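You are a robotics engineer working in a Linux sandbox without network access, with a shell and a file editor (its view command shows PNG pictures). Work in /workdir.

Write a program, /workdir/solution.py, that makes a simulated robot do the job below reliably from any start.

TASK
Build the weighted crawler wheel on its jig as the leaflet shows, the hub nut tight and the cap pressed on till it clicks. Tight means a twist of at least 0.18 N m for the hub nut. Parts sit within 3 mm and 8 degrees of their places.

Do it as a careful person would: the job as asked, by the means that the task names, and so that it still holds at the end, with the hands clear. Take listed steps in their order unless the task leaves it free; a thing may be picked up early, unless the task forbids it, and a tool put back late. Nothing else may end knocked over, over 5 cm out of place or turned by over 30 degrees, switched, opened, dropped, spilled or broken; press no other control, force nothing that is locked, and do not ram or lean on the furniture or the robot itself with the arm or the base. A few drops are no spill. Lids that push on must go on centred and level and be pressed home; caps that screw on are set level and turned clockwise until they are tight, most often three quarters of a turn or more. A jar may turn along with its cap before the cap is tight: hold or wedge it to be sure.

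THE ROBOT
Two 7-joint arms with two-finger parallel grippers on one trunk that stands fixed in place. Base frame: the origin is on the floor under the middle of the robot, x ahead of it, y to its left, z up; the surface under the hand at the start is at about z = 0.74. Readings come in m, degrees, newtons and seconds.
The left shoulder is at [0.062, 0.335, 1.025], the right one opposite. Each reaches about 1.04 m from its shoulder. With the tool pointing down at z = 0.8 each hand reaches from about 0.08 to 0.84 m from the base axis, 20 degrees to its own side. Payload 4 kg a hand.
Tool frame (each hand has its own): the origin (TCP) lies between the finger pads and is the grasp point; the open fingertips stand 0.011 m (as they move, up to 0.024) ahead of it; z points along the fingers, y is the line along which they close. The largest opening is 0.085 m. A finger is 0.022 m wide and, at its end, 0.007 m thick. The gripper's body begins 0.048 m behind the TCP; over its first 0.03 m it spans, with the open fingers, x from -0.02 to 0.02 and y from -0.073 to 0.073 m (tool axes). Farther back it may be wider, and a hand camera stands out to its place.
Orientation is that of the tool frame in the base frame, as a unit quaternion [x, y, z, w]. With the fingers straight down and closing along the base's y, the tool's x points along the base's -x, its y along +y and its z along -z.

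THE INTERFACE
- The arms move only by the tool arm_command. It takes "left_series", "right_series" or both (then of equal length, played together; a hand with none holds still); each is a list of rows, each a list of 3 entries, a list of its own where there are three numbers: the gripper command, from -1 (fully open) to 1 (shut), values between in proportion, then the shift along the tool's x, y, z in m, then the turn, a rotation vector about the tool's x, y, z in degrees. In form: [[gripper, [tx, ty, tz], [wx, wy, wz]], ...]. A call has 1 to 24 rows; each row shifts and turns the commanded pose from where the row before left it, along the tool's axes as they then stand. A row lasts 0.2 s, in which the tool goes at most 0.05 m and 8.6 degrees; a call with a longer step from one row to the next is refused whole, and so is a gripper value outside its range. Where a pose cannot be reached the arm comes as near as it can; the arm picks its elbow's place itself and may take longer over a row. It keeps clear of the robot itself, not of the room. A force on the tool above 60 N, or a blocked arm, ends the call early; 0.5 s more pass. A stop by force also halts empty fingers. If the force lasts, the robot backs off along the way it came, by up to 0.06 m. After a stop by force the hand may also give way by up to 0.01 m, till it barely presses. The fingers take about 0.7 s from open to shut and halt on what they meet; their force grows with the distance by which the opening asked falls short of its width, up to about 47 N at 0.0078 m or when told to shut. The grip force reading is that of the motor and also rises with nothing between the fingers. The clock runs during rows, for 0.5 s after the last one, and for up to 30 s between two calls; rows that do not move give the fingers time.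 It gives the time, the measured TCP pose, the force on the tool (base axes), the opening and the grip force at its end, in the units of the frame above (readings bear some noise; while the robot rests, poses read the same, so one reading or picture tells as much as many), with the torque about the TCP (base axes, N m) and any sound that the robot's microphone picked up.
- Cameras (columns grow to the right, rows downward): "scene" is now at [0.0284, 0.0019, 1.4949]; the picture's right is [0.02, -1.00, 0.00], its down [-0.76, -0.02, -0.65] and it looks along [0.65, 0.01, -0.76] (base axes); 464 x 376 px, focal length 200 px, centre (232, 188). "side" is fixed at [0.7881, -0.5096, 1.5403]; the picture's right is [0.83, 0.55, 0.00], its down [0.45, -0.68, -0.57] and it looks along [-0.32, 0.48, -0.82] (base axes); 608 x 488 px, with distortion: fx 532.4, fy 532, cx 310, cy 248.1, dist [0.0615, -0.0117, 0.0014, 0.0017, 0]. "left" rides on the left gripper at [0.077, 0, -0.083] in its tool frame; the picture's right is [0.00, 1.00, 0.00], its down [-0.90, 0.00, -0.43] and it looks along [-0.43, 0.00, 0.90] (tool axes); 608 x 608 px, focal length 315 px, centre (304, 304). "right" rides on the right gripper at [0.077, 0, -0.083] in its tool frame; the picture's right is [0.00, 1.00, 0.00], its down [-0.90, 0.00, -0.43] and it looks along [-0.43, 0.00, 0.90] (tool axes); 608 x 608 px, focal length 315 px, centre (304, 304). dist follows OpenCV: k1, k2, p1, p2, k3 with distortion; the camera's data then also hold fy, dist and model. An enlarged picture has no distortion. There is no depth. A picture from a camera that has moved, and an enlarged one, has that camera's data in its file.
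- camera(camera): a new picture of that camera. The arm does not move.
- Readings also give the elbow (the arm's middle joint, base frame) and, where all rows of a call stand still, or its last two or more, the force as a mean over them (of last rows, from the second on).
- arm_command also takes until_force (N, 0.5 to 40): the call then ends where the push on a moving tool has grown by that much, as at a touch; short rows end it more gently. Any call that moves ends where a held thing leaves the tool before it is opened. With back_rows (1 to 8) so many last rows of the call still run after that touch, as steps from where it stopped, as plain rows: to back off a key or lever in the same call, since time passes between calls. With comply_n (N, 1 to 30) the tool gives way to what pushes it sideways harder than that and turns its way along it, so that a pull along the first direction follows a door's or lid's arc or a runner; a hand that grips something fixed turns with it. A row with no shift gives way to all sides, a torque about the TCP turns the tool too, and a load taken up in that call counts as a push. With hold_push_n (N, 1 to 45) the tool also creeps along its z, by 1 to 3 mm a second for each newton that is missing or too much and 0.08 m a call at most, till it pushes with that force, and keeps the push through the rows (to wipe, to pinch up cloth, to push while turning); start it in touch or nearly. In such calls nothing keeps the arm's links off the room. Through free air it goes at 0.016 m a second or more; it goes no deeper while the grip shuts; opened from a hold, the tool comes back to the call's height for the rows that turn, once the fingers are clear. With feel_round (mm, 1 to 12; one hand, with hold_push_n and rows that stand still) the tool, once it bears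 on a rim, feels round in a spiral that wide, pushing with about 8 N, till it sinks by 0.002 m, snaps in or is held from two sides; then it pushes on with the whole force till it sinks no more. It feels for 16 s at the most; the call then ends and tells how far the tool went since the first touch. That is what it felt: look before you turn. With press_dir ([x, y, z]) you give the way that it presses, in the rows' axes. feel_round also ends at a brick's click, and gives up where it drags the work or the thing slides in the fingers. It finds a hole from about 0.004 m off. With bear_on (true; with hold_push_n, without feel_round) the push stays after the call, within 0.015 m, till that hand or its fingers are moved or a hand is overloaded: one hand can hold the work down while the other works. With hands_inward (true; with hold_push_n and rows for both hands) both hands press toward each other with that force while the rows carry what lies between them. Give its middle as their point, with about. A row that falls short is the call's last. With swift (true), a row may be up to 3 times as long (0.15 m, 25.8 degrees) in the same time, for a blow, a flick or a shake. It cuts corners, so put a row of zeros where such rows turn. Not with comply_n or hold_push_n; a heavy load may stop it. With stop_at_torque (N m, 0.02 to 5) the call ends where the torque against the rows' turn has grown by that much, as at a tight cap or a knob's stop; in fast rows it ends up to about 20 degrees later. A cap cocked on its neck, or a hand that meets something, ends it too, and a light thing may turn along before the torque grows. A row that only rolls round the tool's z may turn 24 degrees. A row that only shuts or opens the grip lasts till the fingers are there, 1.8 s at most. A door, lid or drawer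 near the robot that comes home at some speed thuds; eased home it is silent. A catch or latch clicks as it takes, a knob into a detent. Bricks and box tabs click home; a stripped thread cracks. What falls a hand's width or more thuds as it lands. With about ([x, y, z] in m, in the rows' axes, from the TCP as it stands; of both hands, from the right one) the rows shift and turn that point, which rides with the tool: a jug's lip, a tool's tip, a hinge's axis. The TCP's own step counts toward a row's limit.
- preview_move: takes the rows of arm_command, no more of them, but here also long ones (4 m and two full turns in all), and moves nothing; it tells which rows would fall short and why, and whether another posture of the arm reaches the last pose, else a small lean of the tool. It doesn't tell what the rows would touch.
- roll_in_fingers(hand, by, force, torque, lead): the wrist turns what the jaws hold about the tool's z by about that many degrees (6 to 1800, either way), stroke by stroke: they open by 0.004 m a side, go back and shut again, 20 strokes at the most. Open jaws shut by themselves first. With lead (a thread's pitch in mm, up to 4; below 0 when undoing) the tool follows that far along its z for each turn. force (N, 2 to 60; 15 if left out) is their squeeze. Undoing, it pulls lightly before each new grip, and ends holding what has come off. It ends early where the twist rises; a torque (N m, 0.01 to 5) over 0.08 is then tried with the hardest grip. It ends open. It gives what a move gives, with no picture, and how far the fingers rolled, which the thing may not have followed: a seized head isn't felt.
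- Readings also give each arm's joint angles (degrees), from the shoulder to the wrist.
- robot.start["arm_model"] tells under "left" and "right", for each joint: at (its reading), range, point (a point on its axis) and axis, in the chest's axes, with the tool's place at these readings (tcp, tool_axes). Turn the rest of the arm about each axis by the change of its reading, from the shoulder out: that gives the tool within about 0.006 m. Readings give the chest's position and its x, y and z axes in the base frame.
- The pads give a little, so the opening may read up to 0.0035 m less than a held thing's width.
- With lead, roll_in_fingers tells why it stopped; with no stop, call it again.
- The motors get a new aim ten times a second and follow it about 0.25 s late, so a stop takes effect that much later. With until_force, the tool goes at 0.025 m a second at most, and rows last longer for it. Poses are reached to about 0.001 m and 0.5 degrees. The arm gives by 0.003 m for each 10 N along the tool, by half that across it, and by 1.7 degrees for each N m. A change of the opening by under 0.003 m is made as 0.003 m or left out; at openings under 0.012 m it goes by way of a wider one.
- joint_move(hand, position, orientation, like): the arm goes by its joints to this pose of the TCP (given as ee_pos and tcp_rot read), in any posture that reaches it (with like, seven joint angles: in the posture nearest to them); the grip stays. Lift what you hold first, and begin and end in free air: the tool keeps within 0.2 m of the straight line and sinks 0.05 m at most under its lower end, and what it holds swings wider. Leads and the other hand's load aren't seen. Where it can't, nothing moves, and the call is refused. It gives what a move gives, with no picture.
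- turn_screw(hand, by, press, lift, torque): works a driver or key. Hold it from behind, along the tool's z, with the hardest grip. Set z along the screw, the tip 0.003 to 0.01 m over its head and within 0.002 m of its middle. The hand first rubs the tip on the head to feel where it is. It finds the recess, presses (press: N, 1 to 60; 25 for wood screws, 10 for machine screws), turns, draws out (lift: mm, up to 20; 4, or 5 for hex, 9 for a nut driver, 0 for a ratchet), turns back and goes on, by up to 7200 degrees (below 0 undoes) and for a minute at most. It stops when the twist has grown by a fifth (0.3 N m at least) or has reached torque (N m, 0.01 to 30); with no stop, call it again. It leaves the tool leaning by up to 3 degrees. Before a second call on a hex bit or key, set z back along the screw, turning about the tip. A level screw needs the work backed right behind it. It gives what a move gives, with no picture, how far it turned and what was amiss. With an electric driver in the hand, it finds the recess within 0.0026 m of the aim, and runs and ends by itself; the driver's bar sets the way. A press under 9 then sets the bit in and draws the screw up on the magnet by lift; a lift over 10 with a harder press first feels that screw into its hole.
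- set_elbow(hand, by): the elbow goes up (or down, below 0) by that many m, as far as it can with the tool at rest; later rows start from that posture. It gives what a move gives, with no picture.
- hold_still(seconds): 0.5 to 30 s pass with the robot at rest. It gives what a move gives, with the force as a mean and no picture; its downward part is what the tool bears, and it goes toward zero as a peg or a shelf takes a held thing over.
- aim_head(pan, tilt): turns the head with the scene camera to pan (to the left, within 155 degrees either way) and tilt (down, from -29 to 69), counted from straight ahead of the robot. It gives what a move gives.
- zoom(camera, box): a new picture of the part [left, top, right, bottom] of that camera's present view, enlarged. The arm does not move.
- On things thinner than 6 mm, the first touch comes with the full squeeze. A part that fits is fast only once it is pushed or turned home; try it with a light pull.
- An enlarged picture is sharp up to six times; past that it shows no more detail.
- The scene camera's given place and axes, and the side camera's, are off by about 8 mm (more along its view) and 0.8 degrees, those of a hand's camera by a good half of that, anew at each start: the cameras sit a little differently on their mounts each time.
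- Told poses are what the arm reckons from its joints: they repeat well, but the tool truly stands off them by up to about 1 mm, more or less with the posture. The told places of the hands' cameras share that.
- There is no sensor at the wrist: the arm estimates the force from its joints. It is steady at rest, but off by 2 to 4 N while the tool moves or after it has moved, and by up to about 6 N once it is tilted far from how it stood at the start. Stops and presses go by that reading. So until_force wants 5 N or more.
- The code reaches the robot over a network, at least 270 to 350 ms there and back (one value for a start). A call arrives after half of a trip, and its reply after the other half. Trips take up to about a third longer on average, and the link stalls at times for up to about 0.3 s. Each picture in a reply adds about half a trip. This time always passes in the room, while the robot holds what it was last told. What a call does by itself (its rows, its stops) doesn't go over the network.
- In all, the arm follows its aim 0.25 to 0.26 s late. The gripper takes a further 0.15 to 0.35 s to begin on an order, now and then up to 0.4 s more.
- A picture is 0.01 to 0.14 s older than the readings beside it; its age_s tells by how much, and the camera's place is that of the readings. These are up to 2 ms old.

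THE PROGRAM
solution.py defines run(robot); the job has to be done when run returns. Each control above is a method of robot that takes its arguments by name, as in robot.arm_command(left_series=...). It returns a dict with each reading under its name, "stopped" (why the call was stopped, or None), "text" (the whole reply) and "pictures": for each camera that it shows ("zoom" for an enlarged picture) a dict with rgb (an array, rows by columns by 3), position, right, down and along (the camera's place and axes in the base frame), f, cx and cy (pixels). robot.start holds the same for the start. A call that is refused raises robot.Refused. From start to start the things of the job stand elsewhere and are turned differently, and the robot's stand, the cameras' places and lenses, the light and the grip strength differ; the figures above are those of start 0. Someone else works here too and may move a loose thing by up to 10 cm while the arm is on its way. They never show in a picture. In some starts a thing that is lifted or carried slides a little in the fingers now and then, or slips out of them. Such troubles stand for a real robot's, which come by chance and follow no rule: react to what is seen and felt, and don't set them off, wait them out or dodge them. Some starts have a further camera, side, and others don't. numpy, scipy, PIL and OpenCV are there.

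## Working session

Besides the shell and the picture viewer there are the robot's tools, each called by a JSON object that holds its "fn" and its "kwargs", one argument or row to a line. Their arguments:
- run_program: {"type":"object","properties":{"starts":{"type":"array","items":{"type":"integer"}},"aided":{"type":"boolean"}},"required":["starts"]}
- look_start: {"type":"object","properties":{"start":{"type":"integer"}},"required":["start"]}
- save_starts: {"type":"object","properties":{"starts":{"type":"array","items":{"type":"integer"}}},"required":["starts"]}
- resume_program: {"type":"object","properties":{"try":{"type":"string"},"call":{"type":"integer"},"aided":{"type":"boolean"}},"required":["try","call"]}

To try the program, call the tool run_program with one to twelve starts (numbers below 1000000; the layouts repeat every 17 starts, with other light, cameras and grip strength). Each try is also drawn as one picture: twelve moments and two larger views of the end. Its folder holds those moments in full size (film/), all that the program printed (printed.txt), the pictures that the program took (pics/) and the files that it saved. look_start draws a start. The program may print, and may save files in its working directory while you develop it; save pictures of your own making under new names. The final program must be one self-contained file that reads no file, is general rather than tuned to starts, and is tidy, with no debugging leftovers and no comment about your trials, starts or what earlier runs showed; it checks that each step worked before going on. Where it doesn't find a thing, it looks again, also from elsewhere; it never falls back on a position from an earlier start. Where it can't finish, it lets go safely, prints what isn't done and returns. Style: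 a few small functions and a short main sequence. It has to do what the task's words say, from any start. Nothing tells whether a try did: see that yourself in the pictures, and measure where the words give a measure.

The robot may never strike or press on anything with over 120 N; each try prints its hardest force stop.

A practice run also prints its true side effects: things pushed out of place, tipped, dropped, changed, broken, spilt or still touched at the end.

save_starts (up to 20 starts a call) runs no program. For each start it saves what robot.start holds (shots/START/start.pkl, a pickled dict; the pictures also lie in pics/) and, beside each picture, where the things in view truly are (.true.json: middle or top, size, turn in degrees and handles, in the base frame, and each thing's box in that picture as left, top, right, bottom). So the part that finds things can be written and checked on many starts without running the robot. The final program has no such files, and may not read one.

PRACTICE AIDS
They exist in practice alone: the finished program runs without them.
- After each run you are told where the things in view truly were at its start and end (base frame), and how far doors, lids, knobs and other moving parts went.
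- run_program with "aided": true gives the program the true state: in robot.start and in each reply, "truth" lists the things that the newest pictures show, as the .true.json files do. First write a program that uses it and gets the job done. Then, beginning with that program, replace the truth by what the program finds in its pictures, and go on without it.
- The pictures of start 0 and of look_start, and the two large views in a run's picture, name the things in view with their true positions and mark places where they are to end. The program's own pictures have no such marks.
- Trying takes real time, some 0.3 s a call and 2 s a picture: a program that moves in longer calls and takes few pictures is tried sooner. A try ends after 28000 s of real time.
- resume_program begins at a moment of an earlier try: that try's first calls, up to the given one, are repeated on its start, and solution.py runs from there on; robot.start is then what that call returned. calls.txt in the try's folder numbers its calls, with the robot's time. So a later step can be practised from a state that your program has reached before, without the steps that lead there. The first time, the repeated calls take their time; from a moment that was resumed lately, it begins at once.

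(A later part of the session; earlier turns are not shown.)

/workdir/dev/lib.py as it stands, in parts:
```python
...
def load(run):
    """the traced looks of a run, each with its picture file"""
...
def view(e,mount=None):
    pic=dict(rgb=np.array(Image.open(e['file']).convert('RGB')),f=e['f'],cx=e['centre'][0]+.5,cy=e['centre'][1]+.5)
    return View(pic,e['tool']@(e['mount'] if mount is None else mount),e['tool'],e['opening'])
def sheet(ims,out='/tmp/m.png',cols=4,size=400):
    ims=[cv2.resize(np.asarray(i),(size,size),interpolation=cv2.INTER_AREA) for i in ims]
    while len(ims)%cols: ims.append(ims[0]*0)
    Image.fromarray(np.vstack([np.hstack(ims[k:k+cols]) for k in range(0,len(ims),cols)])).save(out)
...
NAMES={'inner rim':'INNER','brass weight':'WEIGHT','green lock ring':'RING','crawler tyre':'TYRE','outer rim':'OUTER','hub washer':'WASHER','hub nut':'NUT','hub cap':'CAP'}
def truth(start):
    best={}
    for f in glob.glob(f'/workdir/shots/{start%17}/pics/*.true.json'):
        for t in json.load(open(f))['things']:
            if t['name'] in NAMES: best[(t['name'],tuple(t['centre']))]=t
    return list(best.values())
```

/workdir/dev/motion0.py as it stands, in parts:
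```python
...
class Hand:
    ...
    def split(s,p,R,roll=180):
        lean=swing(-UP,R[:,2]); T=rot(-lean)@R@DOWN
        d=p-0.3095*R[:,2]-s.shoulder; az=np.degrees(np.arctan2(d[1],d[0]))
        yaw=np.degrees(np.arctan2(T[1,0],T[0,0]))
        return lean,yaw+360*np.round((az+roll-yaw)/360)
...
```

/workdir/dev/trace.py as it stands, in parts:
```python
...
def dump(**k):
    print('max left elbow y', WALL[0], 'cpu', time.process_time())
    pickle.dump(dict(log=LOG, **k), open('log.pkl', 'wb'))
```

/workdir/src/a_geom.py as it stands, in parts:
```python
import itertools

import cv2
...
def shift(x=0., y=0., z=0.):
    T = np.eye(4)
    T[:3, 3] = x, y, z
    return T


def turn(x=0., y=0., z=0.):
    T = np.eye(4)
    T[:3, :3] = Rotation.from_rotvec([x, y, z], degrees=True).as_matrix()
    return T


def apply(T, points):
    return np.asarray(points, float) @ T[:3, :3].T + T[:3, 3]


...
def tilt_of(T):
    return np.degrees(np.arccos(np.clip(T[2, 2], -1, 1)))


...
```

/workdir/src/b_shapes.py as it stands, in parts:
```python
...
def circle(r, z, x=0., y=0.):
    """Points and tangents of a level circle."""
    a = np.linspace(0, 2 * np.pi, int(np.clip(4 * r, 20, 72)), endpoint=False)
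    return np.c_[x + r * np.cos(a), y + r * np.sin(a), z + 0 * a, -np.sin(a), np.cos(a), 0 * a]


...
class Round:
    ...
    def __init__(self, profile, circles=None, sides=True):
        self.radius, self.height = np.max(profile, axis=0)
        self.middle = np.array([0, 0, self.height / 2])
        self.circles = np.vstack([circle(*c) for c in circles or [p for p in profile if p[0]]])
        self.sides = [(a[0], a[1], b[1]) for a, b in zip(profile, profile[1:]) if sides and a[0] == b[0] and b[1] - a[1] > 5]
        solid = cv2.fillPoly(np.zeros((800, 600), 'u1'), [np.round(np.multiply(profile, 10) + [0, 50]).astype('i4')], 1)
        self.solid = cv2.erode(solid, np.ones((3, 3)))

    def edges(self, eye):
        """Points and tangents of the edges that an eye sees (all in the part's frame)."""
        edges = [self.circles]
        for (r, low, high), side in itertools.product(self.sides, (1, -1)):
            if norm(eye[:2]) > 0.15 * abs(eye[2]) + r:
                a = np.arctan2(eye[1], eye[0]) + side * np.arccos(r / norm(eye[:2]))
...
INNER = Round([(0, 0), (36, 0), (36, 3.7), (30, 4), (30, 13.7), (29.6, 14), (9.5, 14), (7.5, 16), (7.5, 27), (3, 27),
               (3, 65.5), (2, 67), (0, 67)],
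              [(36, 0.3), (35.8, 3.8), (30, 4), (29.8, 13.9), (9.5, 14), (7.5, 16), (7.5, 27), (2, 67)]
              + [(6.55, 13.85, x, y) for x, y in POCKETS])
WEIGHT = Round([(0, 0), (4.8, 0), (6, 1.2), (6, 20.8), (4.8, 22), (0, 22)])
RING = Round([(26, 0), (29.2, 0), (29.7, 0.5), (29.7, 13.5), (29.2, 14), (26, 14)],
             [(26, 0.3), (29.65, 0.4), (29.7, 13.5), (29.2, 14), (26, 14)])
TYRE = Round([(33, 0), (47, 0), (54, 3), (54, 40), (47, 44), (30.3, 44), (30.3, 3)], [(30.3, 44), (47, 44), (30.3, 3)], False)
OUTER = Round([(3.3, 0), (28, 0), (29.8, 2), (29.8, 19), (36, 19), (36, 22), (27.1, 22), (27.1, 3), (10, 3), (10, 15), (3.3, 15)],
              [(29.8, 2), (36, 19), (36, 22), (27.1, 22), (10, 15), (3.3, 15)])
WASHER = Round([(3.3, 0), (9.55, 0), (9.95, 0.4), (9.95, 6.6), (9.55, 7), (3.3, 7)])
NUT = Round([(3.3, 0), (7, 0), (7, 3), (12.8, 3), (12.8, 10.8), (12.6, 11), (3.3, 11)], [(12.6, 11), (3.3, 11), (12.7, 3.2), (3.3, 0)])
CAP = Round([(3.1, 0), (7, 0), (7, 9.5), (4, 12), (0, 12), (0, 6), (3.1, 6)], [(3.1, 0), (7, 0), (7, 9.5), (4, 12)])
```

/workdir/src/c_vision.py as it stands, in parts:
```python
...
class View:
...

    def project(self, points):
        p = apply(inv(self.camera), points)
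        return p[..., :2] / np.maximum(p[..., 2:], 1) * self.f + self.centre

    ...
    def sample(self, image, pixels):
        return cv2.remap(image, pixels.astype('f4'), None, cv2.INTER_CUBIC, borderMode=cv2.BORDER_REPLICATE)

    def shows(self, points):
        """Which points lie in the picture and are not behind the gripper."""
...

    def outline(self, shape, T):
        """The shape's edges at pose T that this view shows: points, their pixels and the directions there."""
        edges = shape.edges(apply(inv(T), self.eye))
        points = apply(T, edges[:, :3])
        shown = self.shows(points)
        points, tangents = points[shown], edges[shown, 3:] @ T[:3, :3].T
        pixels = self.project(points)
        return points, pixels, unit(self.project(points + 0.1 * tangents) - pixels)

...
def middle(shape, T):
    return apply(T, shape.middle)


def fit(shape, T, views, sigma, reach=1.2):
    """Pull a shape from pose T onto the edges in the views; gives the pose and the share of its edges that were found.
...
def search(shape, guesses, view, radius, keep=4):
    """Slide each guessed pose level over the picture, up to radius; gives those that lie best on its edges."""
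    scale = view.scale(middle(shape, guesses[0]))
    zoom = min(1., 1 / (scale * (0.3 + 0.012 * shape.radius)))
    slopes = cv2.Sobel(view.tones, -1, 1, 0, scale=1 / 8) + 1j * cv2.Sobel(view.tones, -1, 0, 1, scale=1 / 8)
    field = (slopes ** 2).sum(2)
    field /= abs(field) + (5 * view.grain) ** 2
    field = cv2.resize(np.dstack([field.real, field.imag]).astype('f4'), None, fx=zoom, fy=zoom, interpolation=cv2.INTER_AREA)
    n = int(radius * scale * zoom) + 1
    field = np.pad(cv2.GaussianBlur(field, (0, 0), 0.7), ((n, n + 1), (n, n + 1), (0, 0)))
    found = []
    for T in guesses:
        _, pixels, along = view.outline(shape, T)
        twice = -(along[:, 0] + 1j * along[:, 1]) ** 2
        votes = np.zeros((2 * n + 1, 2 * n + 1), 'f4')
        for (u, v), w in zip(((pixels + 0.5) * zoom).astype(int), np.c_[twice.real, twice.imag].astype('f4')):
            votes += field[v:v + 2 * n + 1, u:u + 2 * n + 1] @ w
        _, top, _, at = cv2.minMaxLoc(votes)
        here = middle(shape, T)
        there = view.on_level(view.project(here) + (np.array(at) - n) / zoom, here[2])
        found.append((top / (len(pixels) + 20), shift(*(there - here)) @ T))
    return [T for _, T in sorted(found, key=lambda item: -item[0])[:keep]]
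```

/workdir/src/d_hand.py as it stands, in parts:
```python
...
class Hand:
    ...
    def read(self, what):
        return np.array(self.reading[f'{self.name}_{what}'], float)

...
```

View /tmp/m.png

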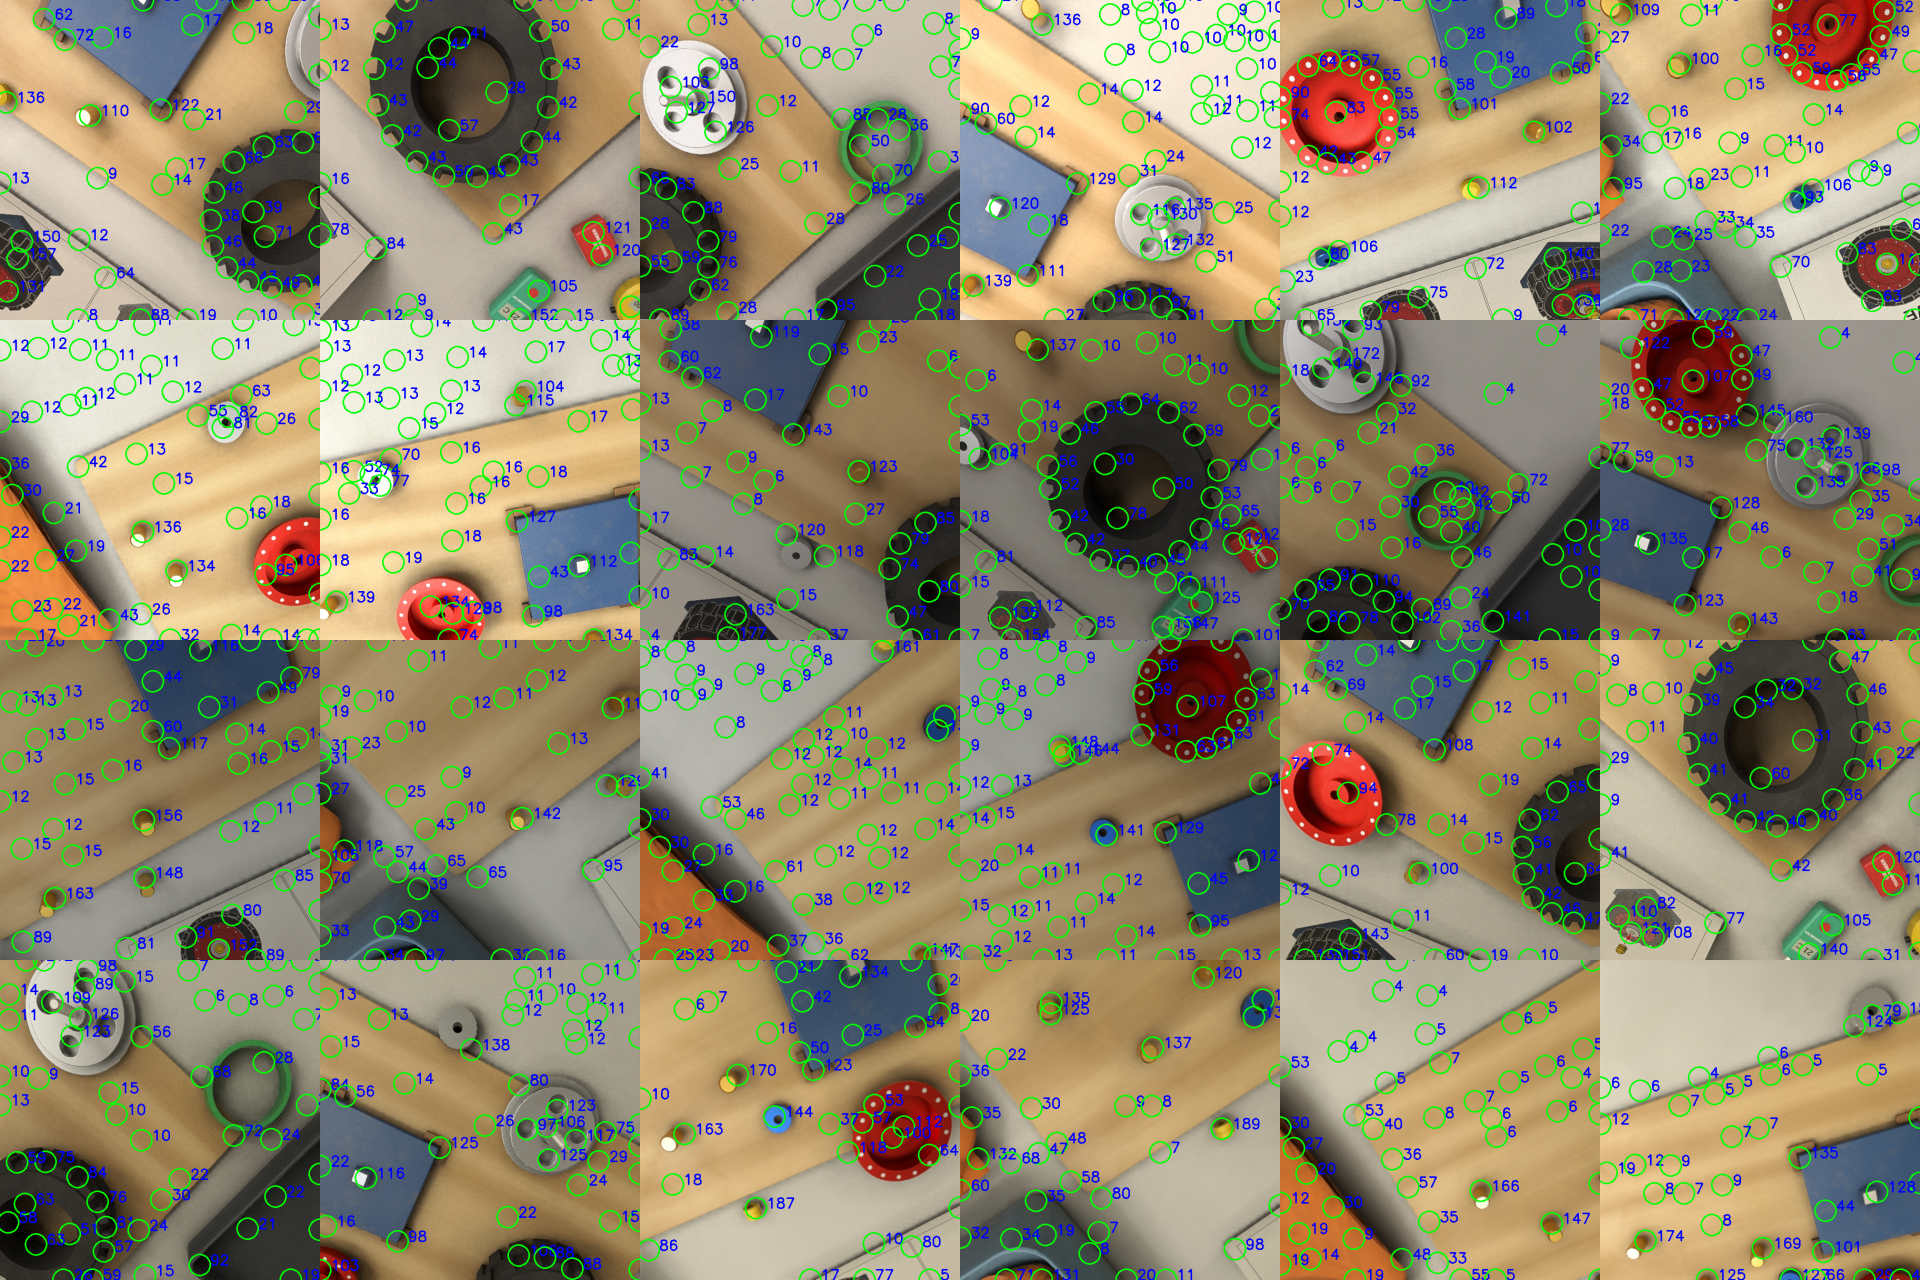

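```bash
cd /workdir; python3 - <<'E'
s=open('src/b_shapes.py').read()
s=s.replace("""        self.solid = cv2.erode(solid, np.ones((3, 3)))
""","""        self.solid = cv2.erode(solid, np.ones((3, 3)))
        z, r = np.nonzero(cv2.erode(solid, np.ones((21, 21))))
        k = np.arange(200)
        z, r = z[k * len(z) // 200] / 10 - 5, r[k * len(r) // 200] / 10
        self.inside = np.c_[r * np.cos(2.4 * k), r * np.sin(2.4 * k), z]
        self.hull = np.vstack([circle(*p)[:, :3] for p in profile if p[0]])
""")
open('src/b_shapes.py','w').write(s)
s=open('src/c_vision.py').read()
s=s.replace("""    def project(self, points):""","""    @functools.cached_property
    def field(self):
        \"\"\"At each pixel, how clear an edge is there (0 to 1) and twice its direction, as a vector.\"\"\"
        slopes = cv2.Sobel(self.tones, -1, 1, 0, scale=1 / 8) + 1j * cv2.Sobel(self.tones, -1, 0, 1, scale=1 / 8)
        field = (slopes ** 2).sum(2)
        field /= abs(field) + (5 * self.grain) ** 2
        return np.dstack([field.real, field.imag]).astype('f4')

    def project(self, points):""")
s=s.replace("""    slopes = cv2.Sobel(view.tones, -1, 1, 0, scale=1 / 8) + 1j * cv2.Sobel(view.tones, -1, 0, 1, scale=1 / 8)
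    field = (slopes ** 2).sum(2)
    field /= abs(field) + (5 * view.grain) ** 2
    field = cv2.resize(np.dstack([field.real, field.imag]).astype('f4'), None, fx=zoom, fy=zoom, interpolation=cv2.INTER_AREA)
""","""    field = cv2.resize(view.field, None, fx=zoom, fy=zoom, interpolation=cv2.INTER_AREA)
""")
s=s.replace("""    def outline(self, shape, T):""","""    def colour(self, shape, T):
        \"\"\"The middling colour where the shape would be seen.\"\"\"
        points = apply(T, shape.inside)
        points = points[self.shows(points)]
        return np.median(self.sample(self.rgb, self.project(points)[None])[0], axis=0) + 2. if len(points) else np.ones(3)

    def outline(self, shape, T):""")
open('src/c_vision.py','w').write(s)
s=open('src/a_geom.py').read()
s=s.replace("import itertools\n","import functools\nimport itertools\n")
open('src/a_geom.py','w').write(s)
E
cat > /tmp/t2.py <<'E'
exec(open('/workdir/dev/lib.py').read())
import time
def resting(shape,xy,table,lies):
    out=[shift(*xy,table+z) for z in (0,6)]
    steep=(12,22,32) if shape.radius<20 else (5,10) if shape.radius<40 else (4,)
    for t,a in itertools.product(steep,range(0,360,45)):
        R=turn(z=a)@turn(y=t)
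        out.append(shift(*xy,table-apply(R,shape.hull)[:,2].min())@shift(*-apply(R,shape.middle)*[1,1,0])@R)
    if lies:
        for a in range(0,lies,15):
            R=turn(z=a)@turn(y=90)
            out.append(shift(*xy,table+3+shape.radius)@shift(*-apply(R,shape.middle)*[1,1,0])@R)
    return out
SH=dict(INNER=INNER,WEIGHT=WEIGHT,RING=RING,TYRE=TYRE,OUTER=OUTER,WASHER=WASHER,NUT=NUT,CAP=CAP)
if __name__=='__main__':
  res=[]
  for run in sorted(glob.glob('/workdir/runs/007_*')):
    run=os.path.basename(run); n=int(run.split('start')[1]); d=load(run); tr=truth(n)
    for e in d['log']:
        if e['tag']!='survey': continue
        v=view(e); table=d[e['hand']][1][2,3]-23.5
        for t in tr:
            X=np.array(t['centre'])*1000; k=NAMES[t['name']]; sh=SH[k]
            p=v.project(X)
            if min(p.min(),608-p.max())<12*2.5: continue
            t0=time.time()
            g=search(sh,resting(sh,X[:2],table,dict(WEIGHT=180,CAP=360).get(k,0)),v,8,3)
            T,s=max((fit(sh,G,[v],[5,5,1.5,5,5,5],1.2) for G in g),key=lambda f:f[1])
            c=v.colour(sh,T)
            res.append((k,n,e['i'],s,*(middle(sh,T)-X),tilt_of(T),t['tilt'],*c,time.time()-t0))
  pickle.dump(res,open('/tmp/res.pkl','wb'))
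  for k in SH:
    a=np.array([r[3:] for r in res if r[0]==k])
    q=lambda x:np.percentile(x,[0,5,50,95,100])
    print(k,len(a),'share',q(a[:,0]),'xy',q(norm(a[:,1:3],axis=1)),'z',q(a[:,3]),'tilt err',q(a[:,4]-a[:,5]),'t',a[:,-1].mean().round(2))
    c=a[:,6:9]; print('    r',q(c[:,0]),'g/r',q(c[:,1]/c[:,0]),'b/r',q(c[:,2]/c[:,0]))
E
python3 /tmp/t2.py
```

```text
INNER 18 share [0.38 0.42 0.57 0.68 0.72] xy [0.32 0.35 0.82 1.43 1.63] z [-1.52 -1.35 -0.21  0.95  1.04] tilt err [-1.67 -1.26  0.25  0.45  0.55] t 0.17
    r [103.   112.35 139.25 199.7  206.5 ] g/r [0.95 0.95 0.97 1.03 1.04] b/r [0.85 0.86 0.92 1.02 1.05]
WEIGHT 76 share [0.54 0.64 0.8  0.95 0.98] xy [0.08 0.3  1.13 3.02 4.39] z [-6.35 -5.8  -0.43  0.99  1.95] tilt err [ 0.    0.11  0.48  9.15 12.4 ] t 0.09
    r [112.   120.75 173.   256.   257.  ] g/r [0.66 0.68 0.8  1.   1.01] b/r [0.2  0.23 0.38 0.87 0.97]
RING 16 share [0.66 0.67 0.72 0.76 0.77] xy [0.12 0.24 1.11 2.7  2.71] z [-3.83 -3.57 -2.81 -0.96 -0.58] tilt err [-0.34 -0.15  0.82  1.49  1.64] t 0.12
    r [42.   48.75 67.   83.88 88.  ] g/r [1.52 1.77 2.1  2.32 2.43] b/r [0.86 0.9  1.1  1.23 1.26]
TYRE 26 share [0.83 0.83 0.89 0.93 0.96] xy [0.35 0.41 1.   2.22 2.29] z [-0.17 -0.12  0.59  1.28  1.33] tilt err [0.03 0.04 0.22 0.36 0.46] t 0.07
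    r [39.   40.   53.   63.75 65.  ] g/r [0.93 0.94 0.97 1.   1.  ] b/r [0.83 0.86 0.92 0.97 0.98]
OUTER 26 share [0.71 0.73 0.82 0.88 0.97] xy [0.25 0.32 0.74 1.55 1.65] z [-3.27 -2.98 -1.18  0.17  0.66] tilt err [-1.5  -1.02  0.4   1.21  1.46] t 0.11
    r [ 92.   106.   185.   255.75 256.  ] g/r [0.17 0.17 0.21 0.36 0.41] b/r [0.11 0.11 0.16 0.32 0.37]
WASHER 20 share [0.53 0.59 0.65 0.73 0.73] xy [0.28 0.29 1.01 3.59 4.86] z [-4.69 -3.82 -1.85  1.12  2.13] tilt err [-2.8  -2.65  6.24 13.52 17.22] t 0.09
    r [18.   24.65 33.5  68.25 73.  ] g/r [1.91 1.95 2.16 2.37 2.61] b/r [3.37 3.46 4.03 4.64 5.33]
NUT 22 share [0.6  0.61 0.72 0.9  0.92] xy [0.41 0.46 1.07 3.62 4.31] z [-5.39 -3.88 -0.35  1.4   1.52] tilt err [-4.33 -2.26  1.15 22.65 36.61] t 0.07
    r [ 74.   107.67 203.75 257.   257.  ] g/r [0.94 0.96 1.   1.01 1.02] b/r [0.87 0.89 0.97 1.03 1.03]
CAP 17 share [0.49 0.51 0.84 0.9  0.91] xy [0.01 0.47 1.07 3.13 3.31] z [-6.04 -5.26 -0.34  2.95  3.  ] tilt err [-0.33  0.03  0.8   3.33  6.77] t 0.09
    r [153. 165. 229. 253. 253.] g/r [0.83 0.83 0.87 0.9  0.91] b/r [0.19 0.2  0.26 0.36 0.4 ]
```

```bash
cd /workdir; cat > /tmp/t1.py <<'E'
exec(open('/workdir/dev/lib.py').read())
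ims=[]
for run in ['007_start26','007_start17']:
    d=load(run); peg=d['right'][1]
    es=[e for e in d['log'] if e['tag']=='survey' and e['hand']=='right']
    e=es[1]; v=view(e); im=v.rgb.copy()
    print(v.eye-peg[:3,3])
    for z,c in ((-23.5,(0,255,0)),):
        for x in range(60,261,20):
            for y in range(-340,-199,20):
                p=v.project(apply(peg,[x,y,z])); cv2.circle(im,tuple(int(a) for a in p),5 if (x%100==0 and y%100==0) else 2,c,-1)
    ims.append(im)
ims.append(cv2.resize(np.array(Image.open('/workdir/start0/pics/000_side.png').convert('RGB'))[0:120,290:410],(608,608),interpolation=cv2.INTER_CUBIC))
sheet(ims,'/tmp/m.png',cols=3,size=608)
E
python3 /tmp/t1.py; python3 - <<'E'
import json,glob
seen=set()
for n in range(17):
  for f in glob.glob(f'/workdir/shots/{n}/pics/*.true.json'):
    th=json.load(open(f))['things']; j=[t for t in th if t['name']=='wheel jig']
    if not j: continue
    for t in th:
        if any(w in t['name'] for w in ('bin','basket','leaflet','tub','box','stand','crate','card','orange')):
            k=(t['name'],tuple(round(a-b,3) for a,b in zip(t['centre'][:2],j[0]['centre'])),tuple(t.get('size',[])),t.get('yaw'),t.get('tilt'),tuple(t.get('foot_top_z',[])))
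            if k not in seen: seen.add(k); print(n,k)
E
```

```text
[  42.09 -166.42  259.12]
[  42.02 -168.96  258.99]
3 ('orange club t-shirt', (0.217, -0.376), (), None, None, ())
```

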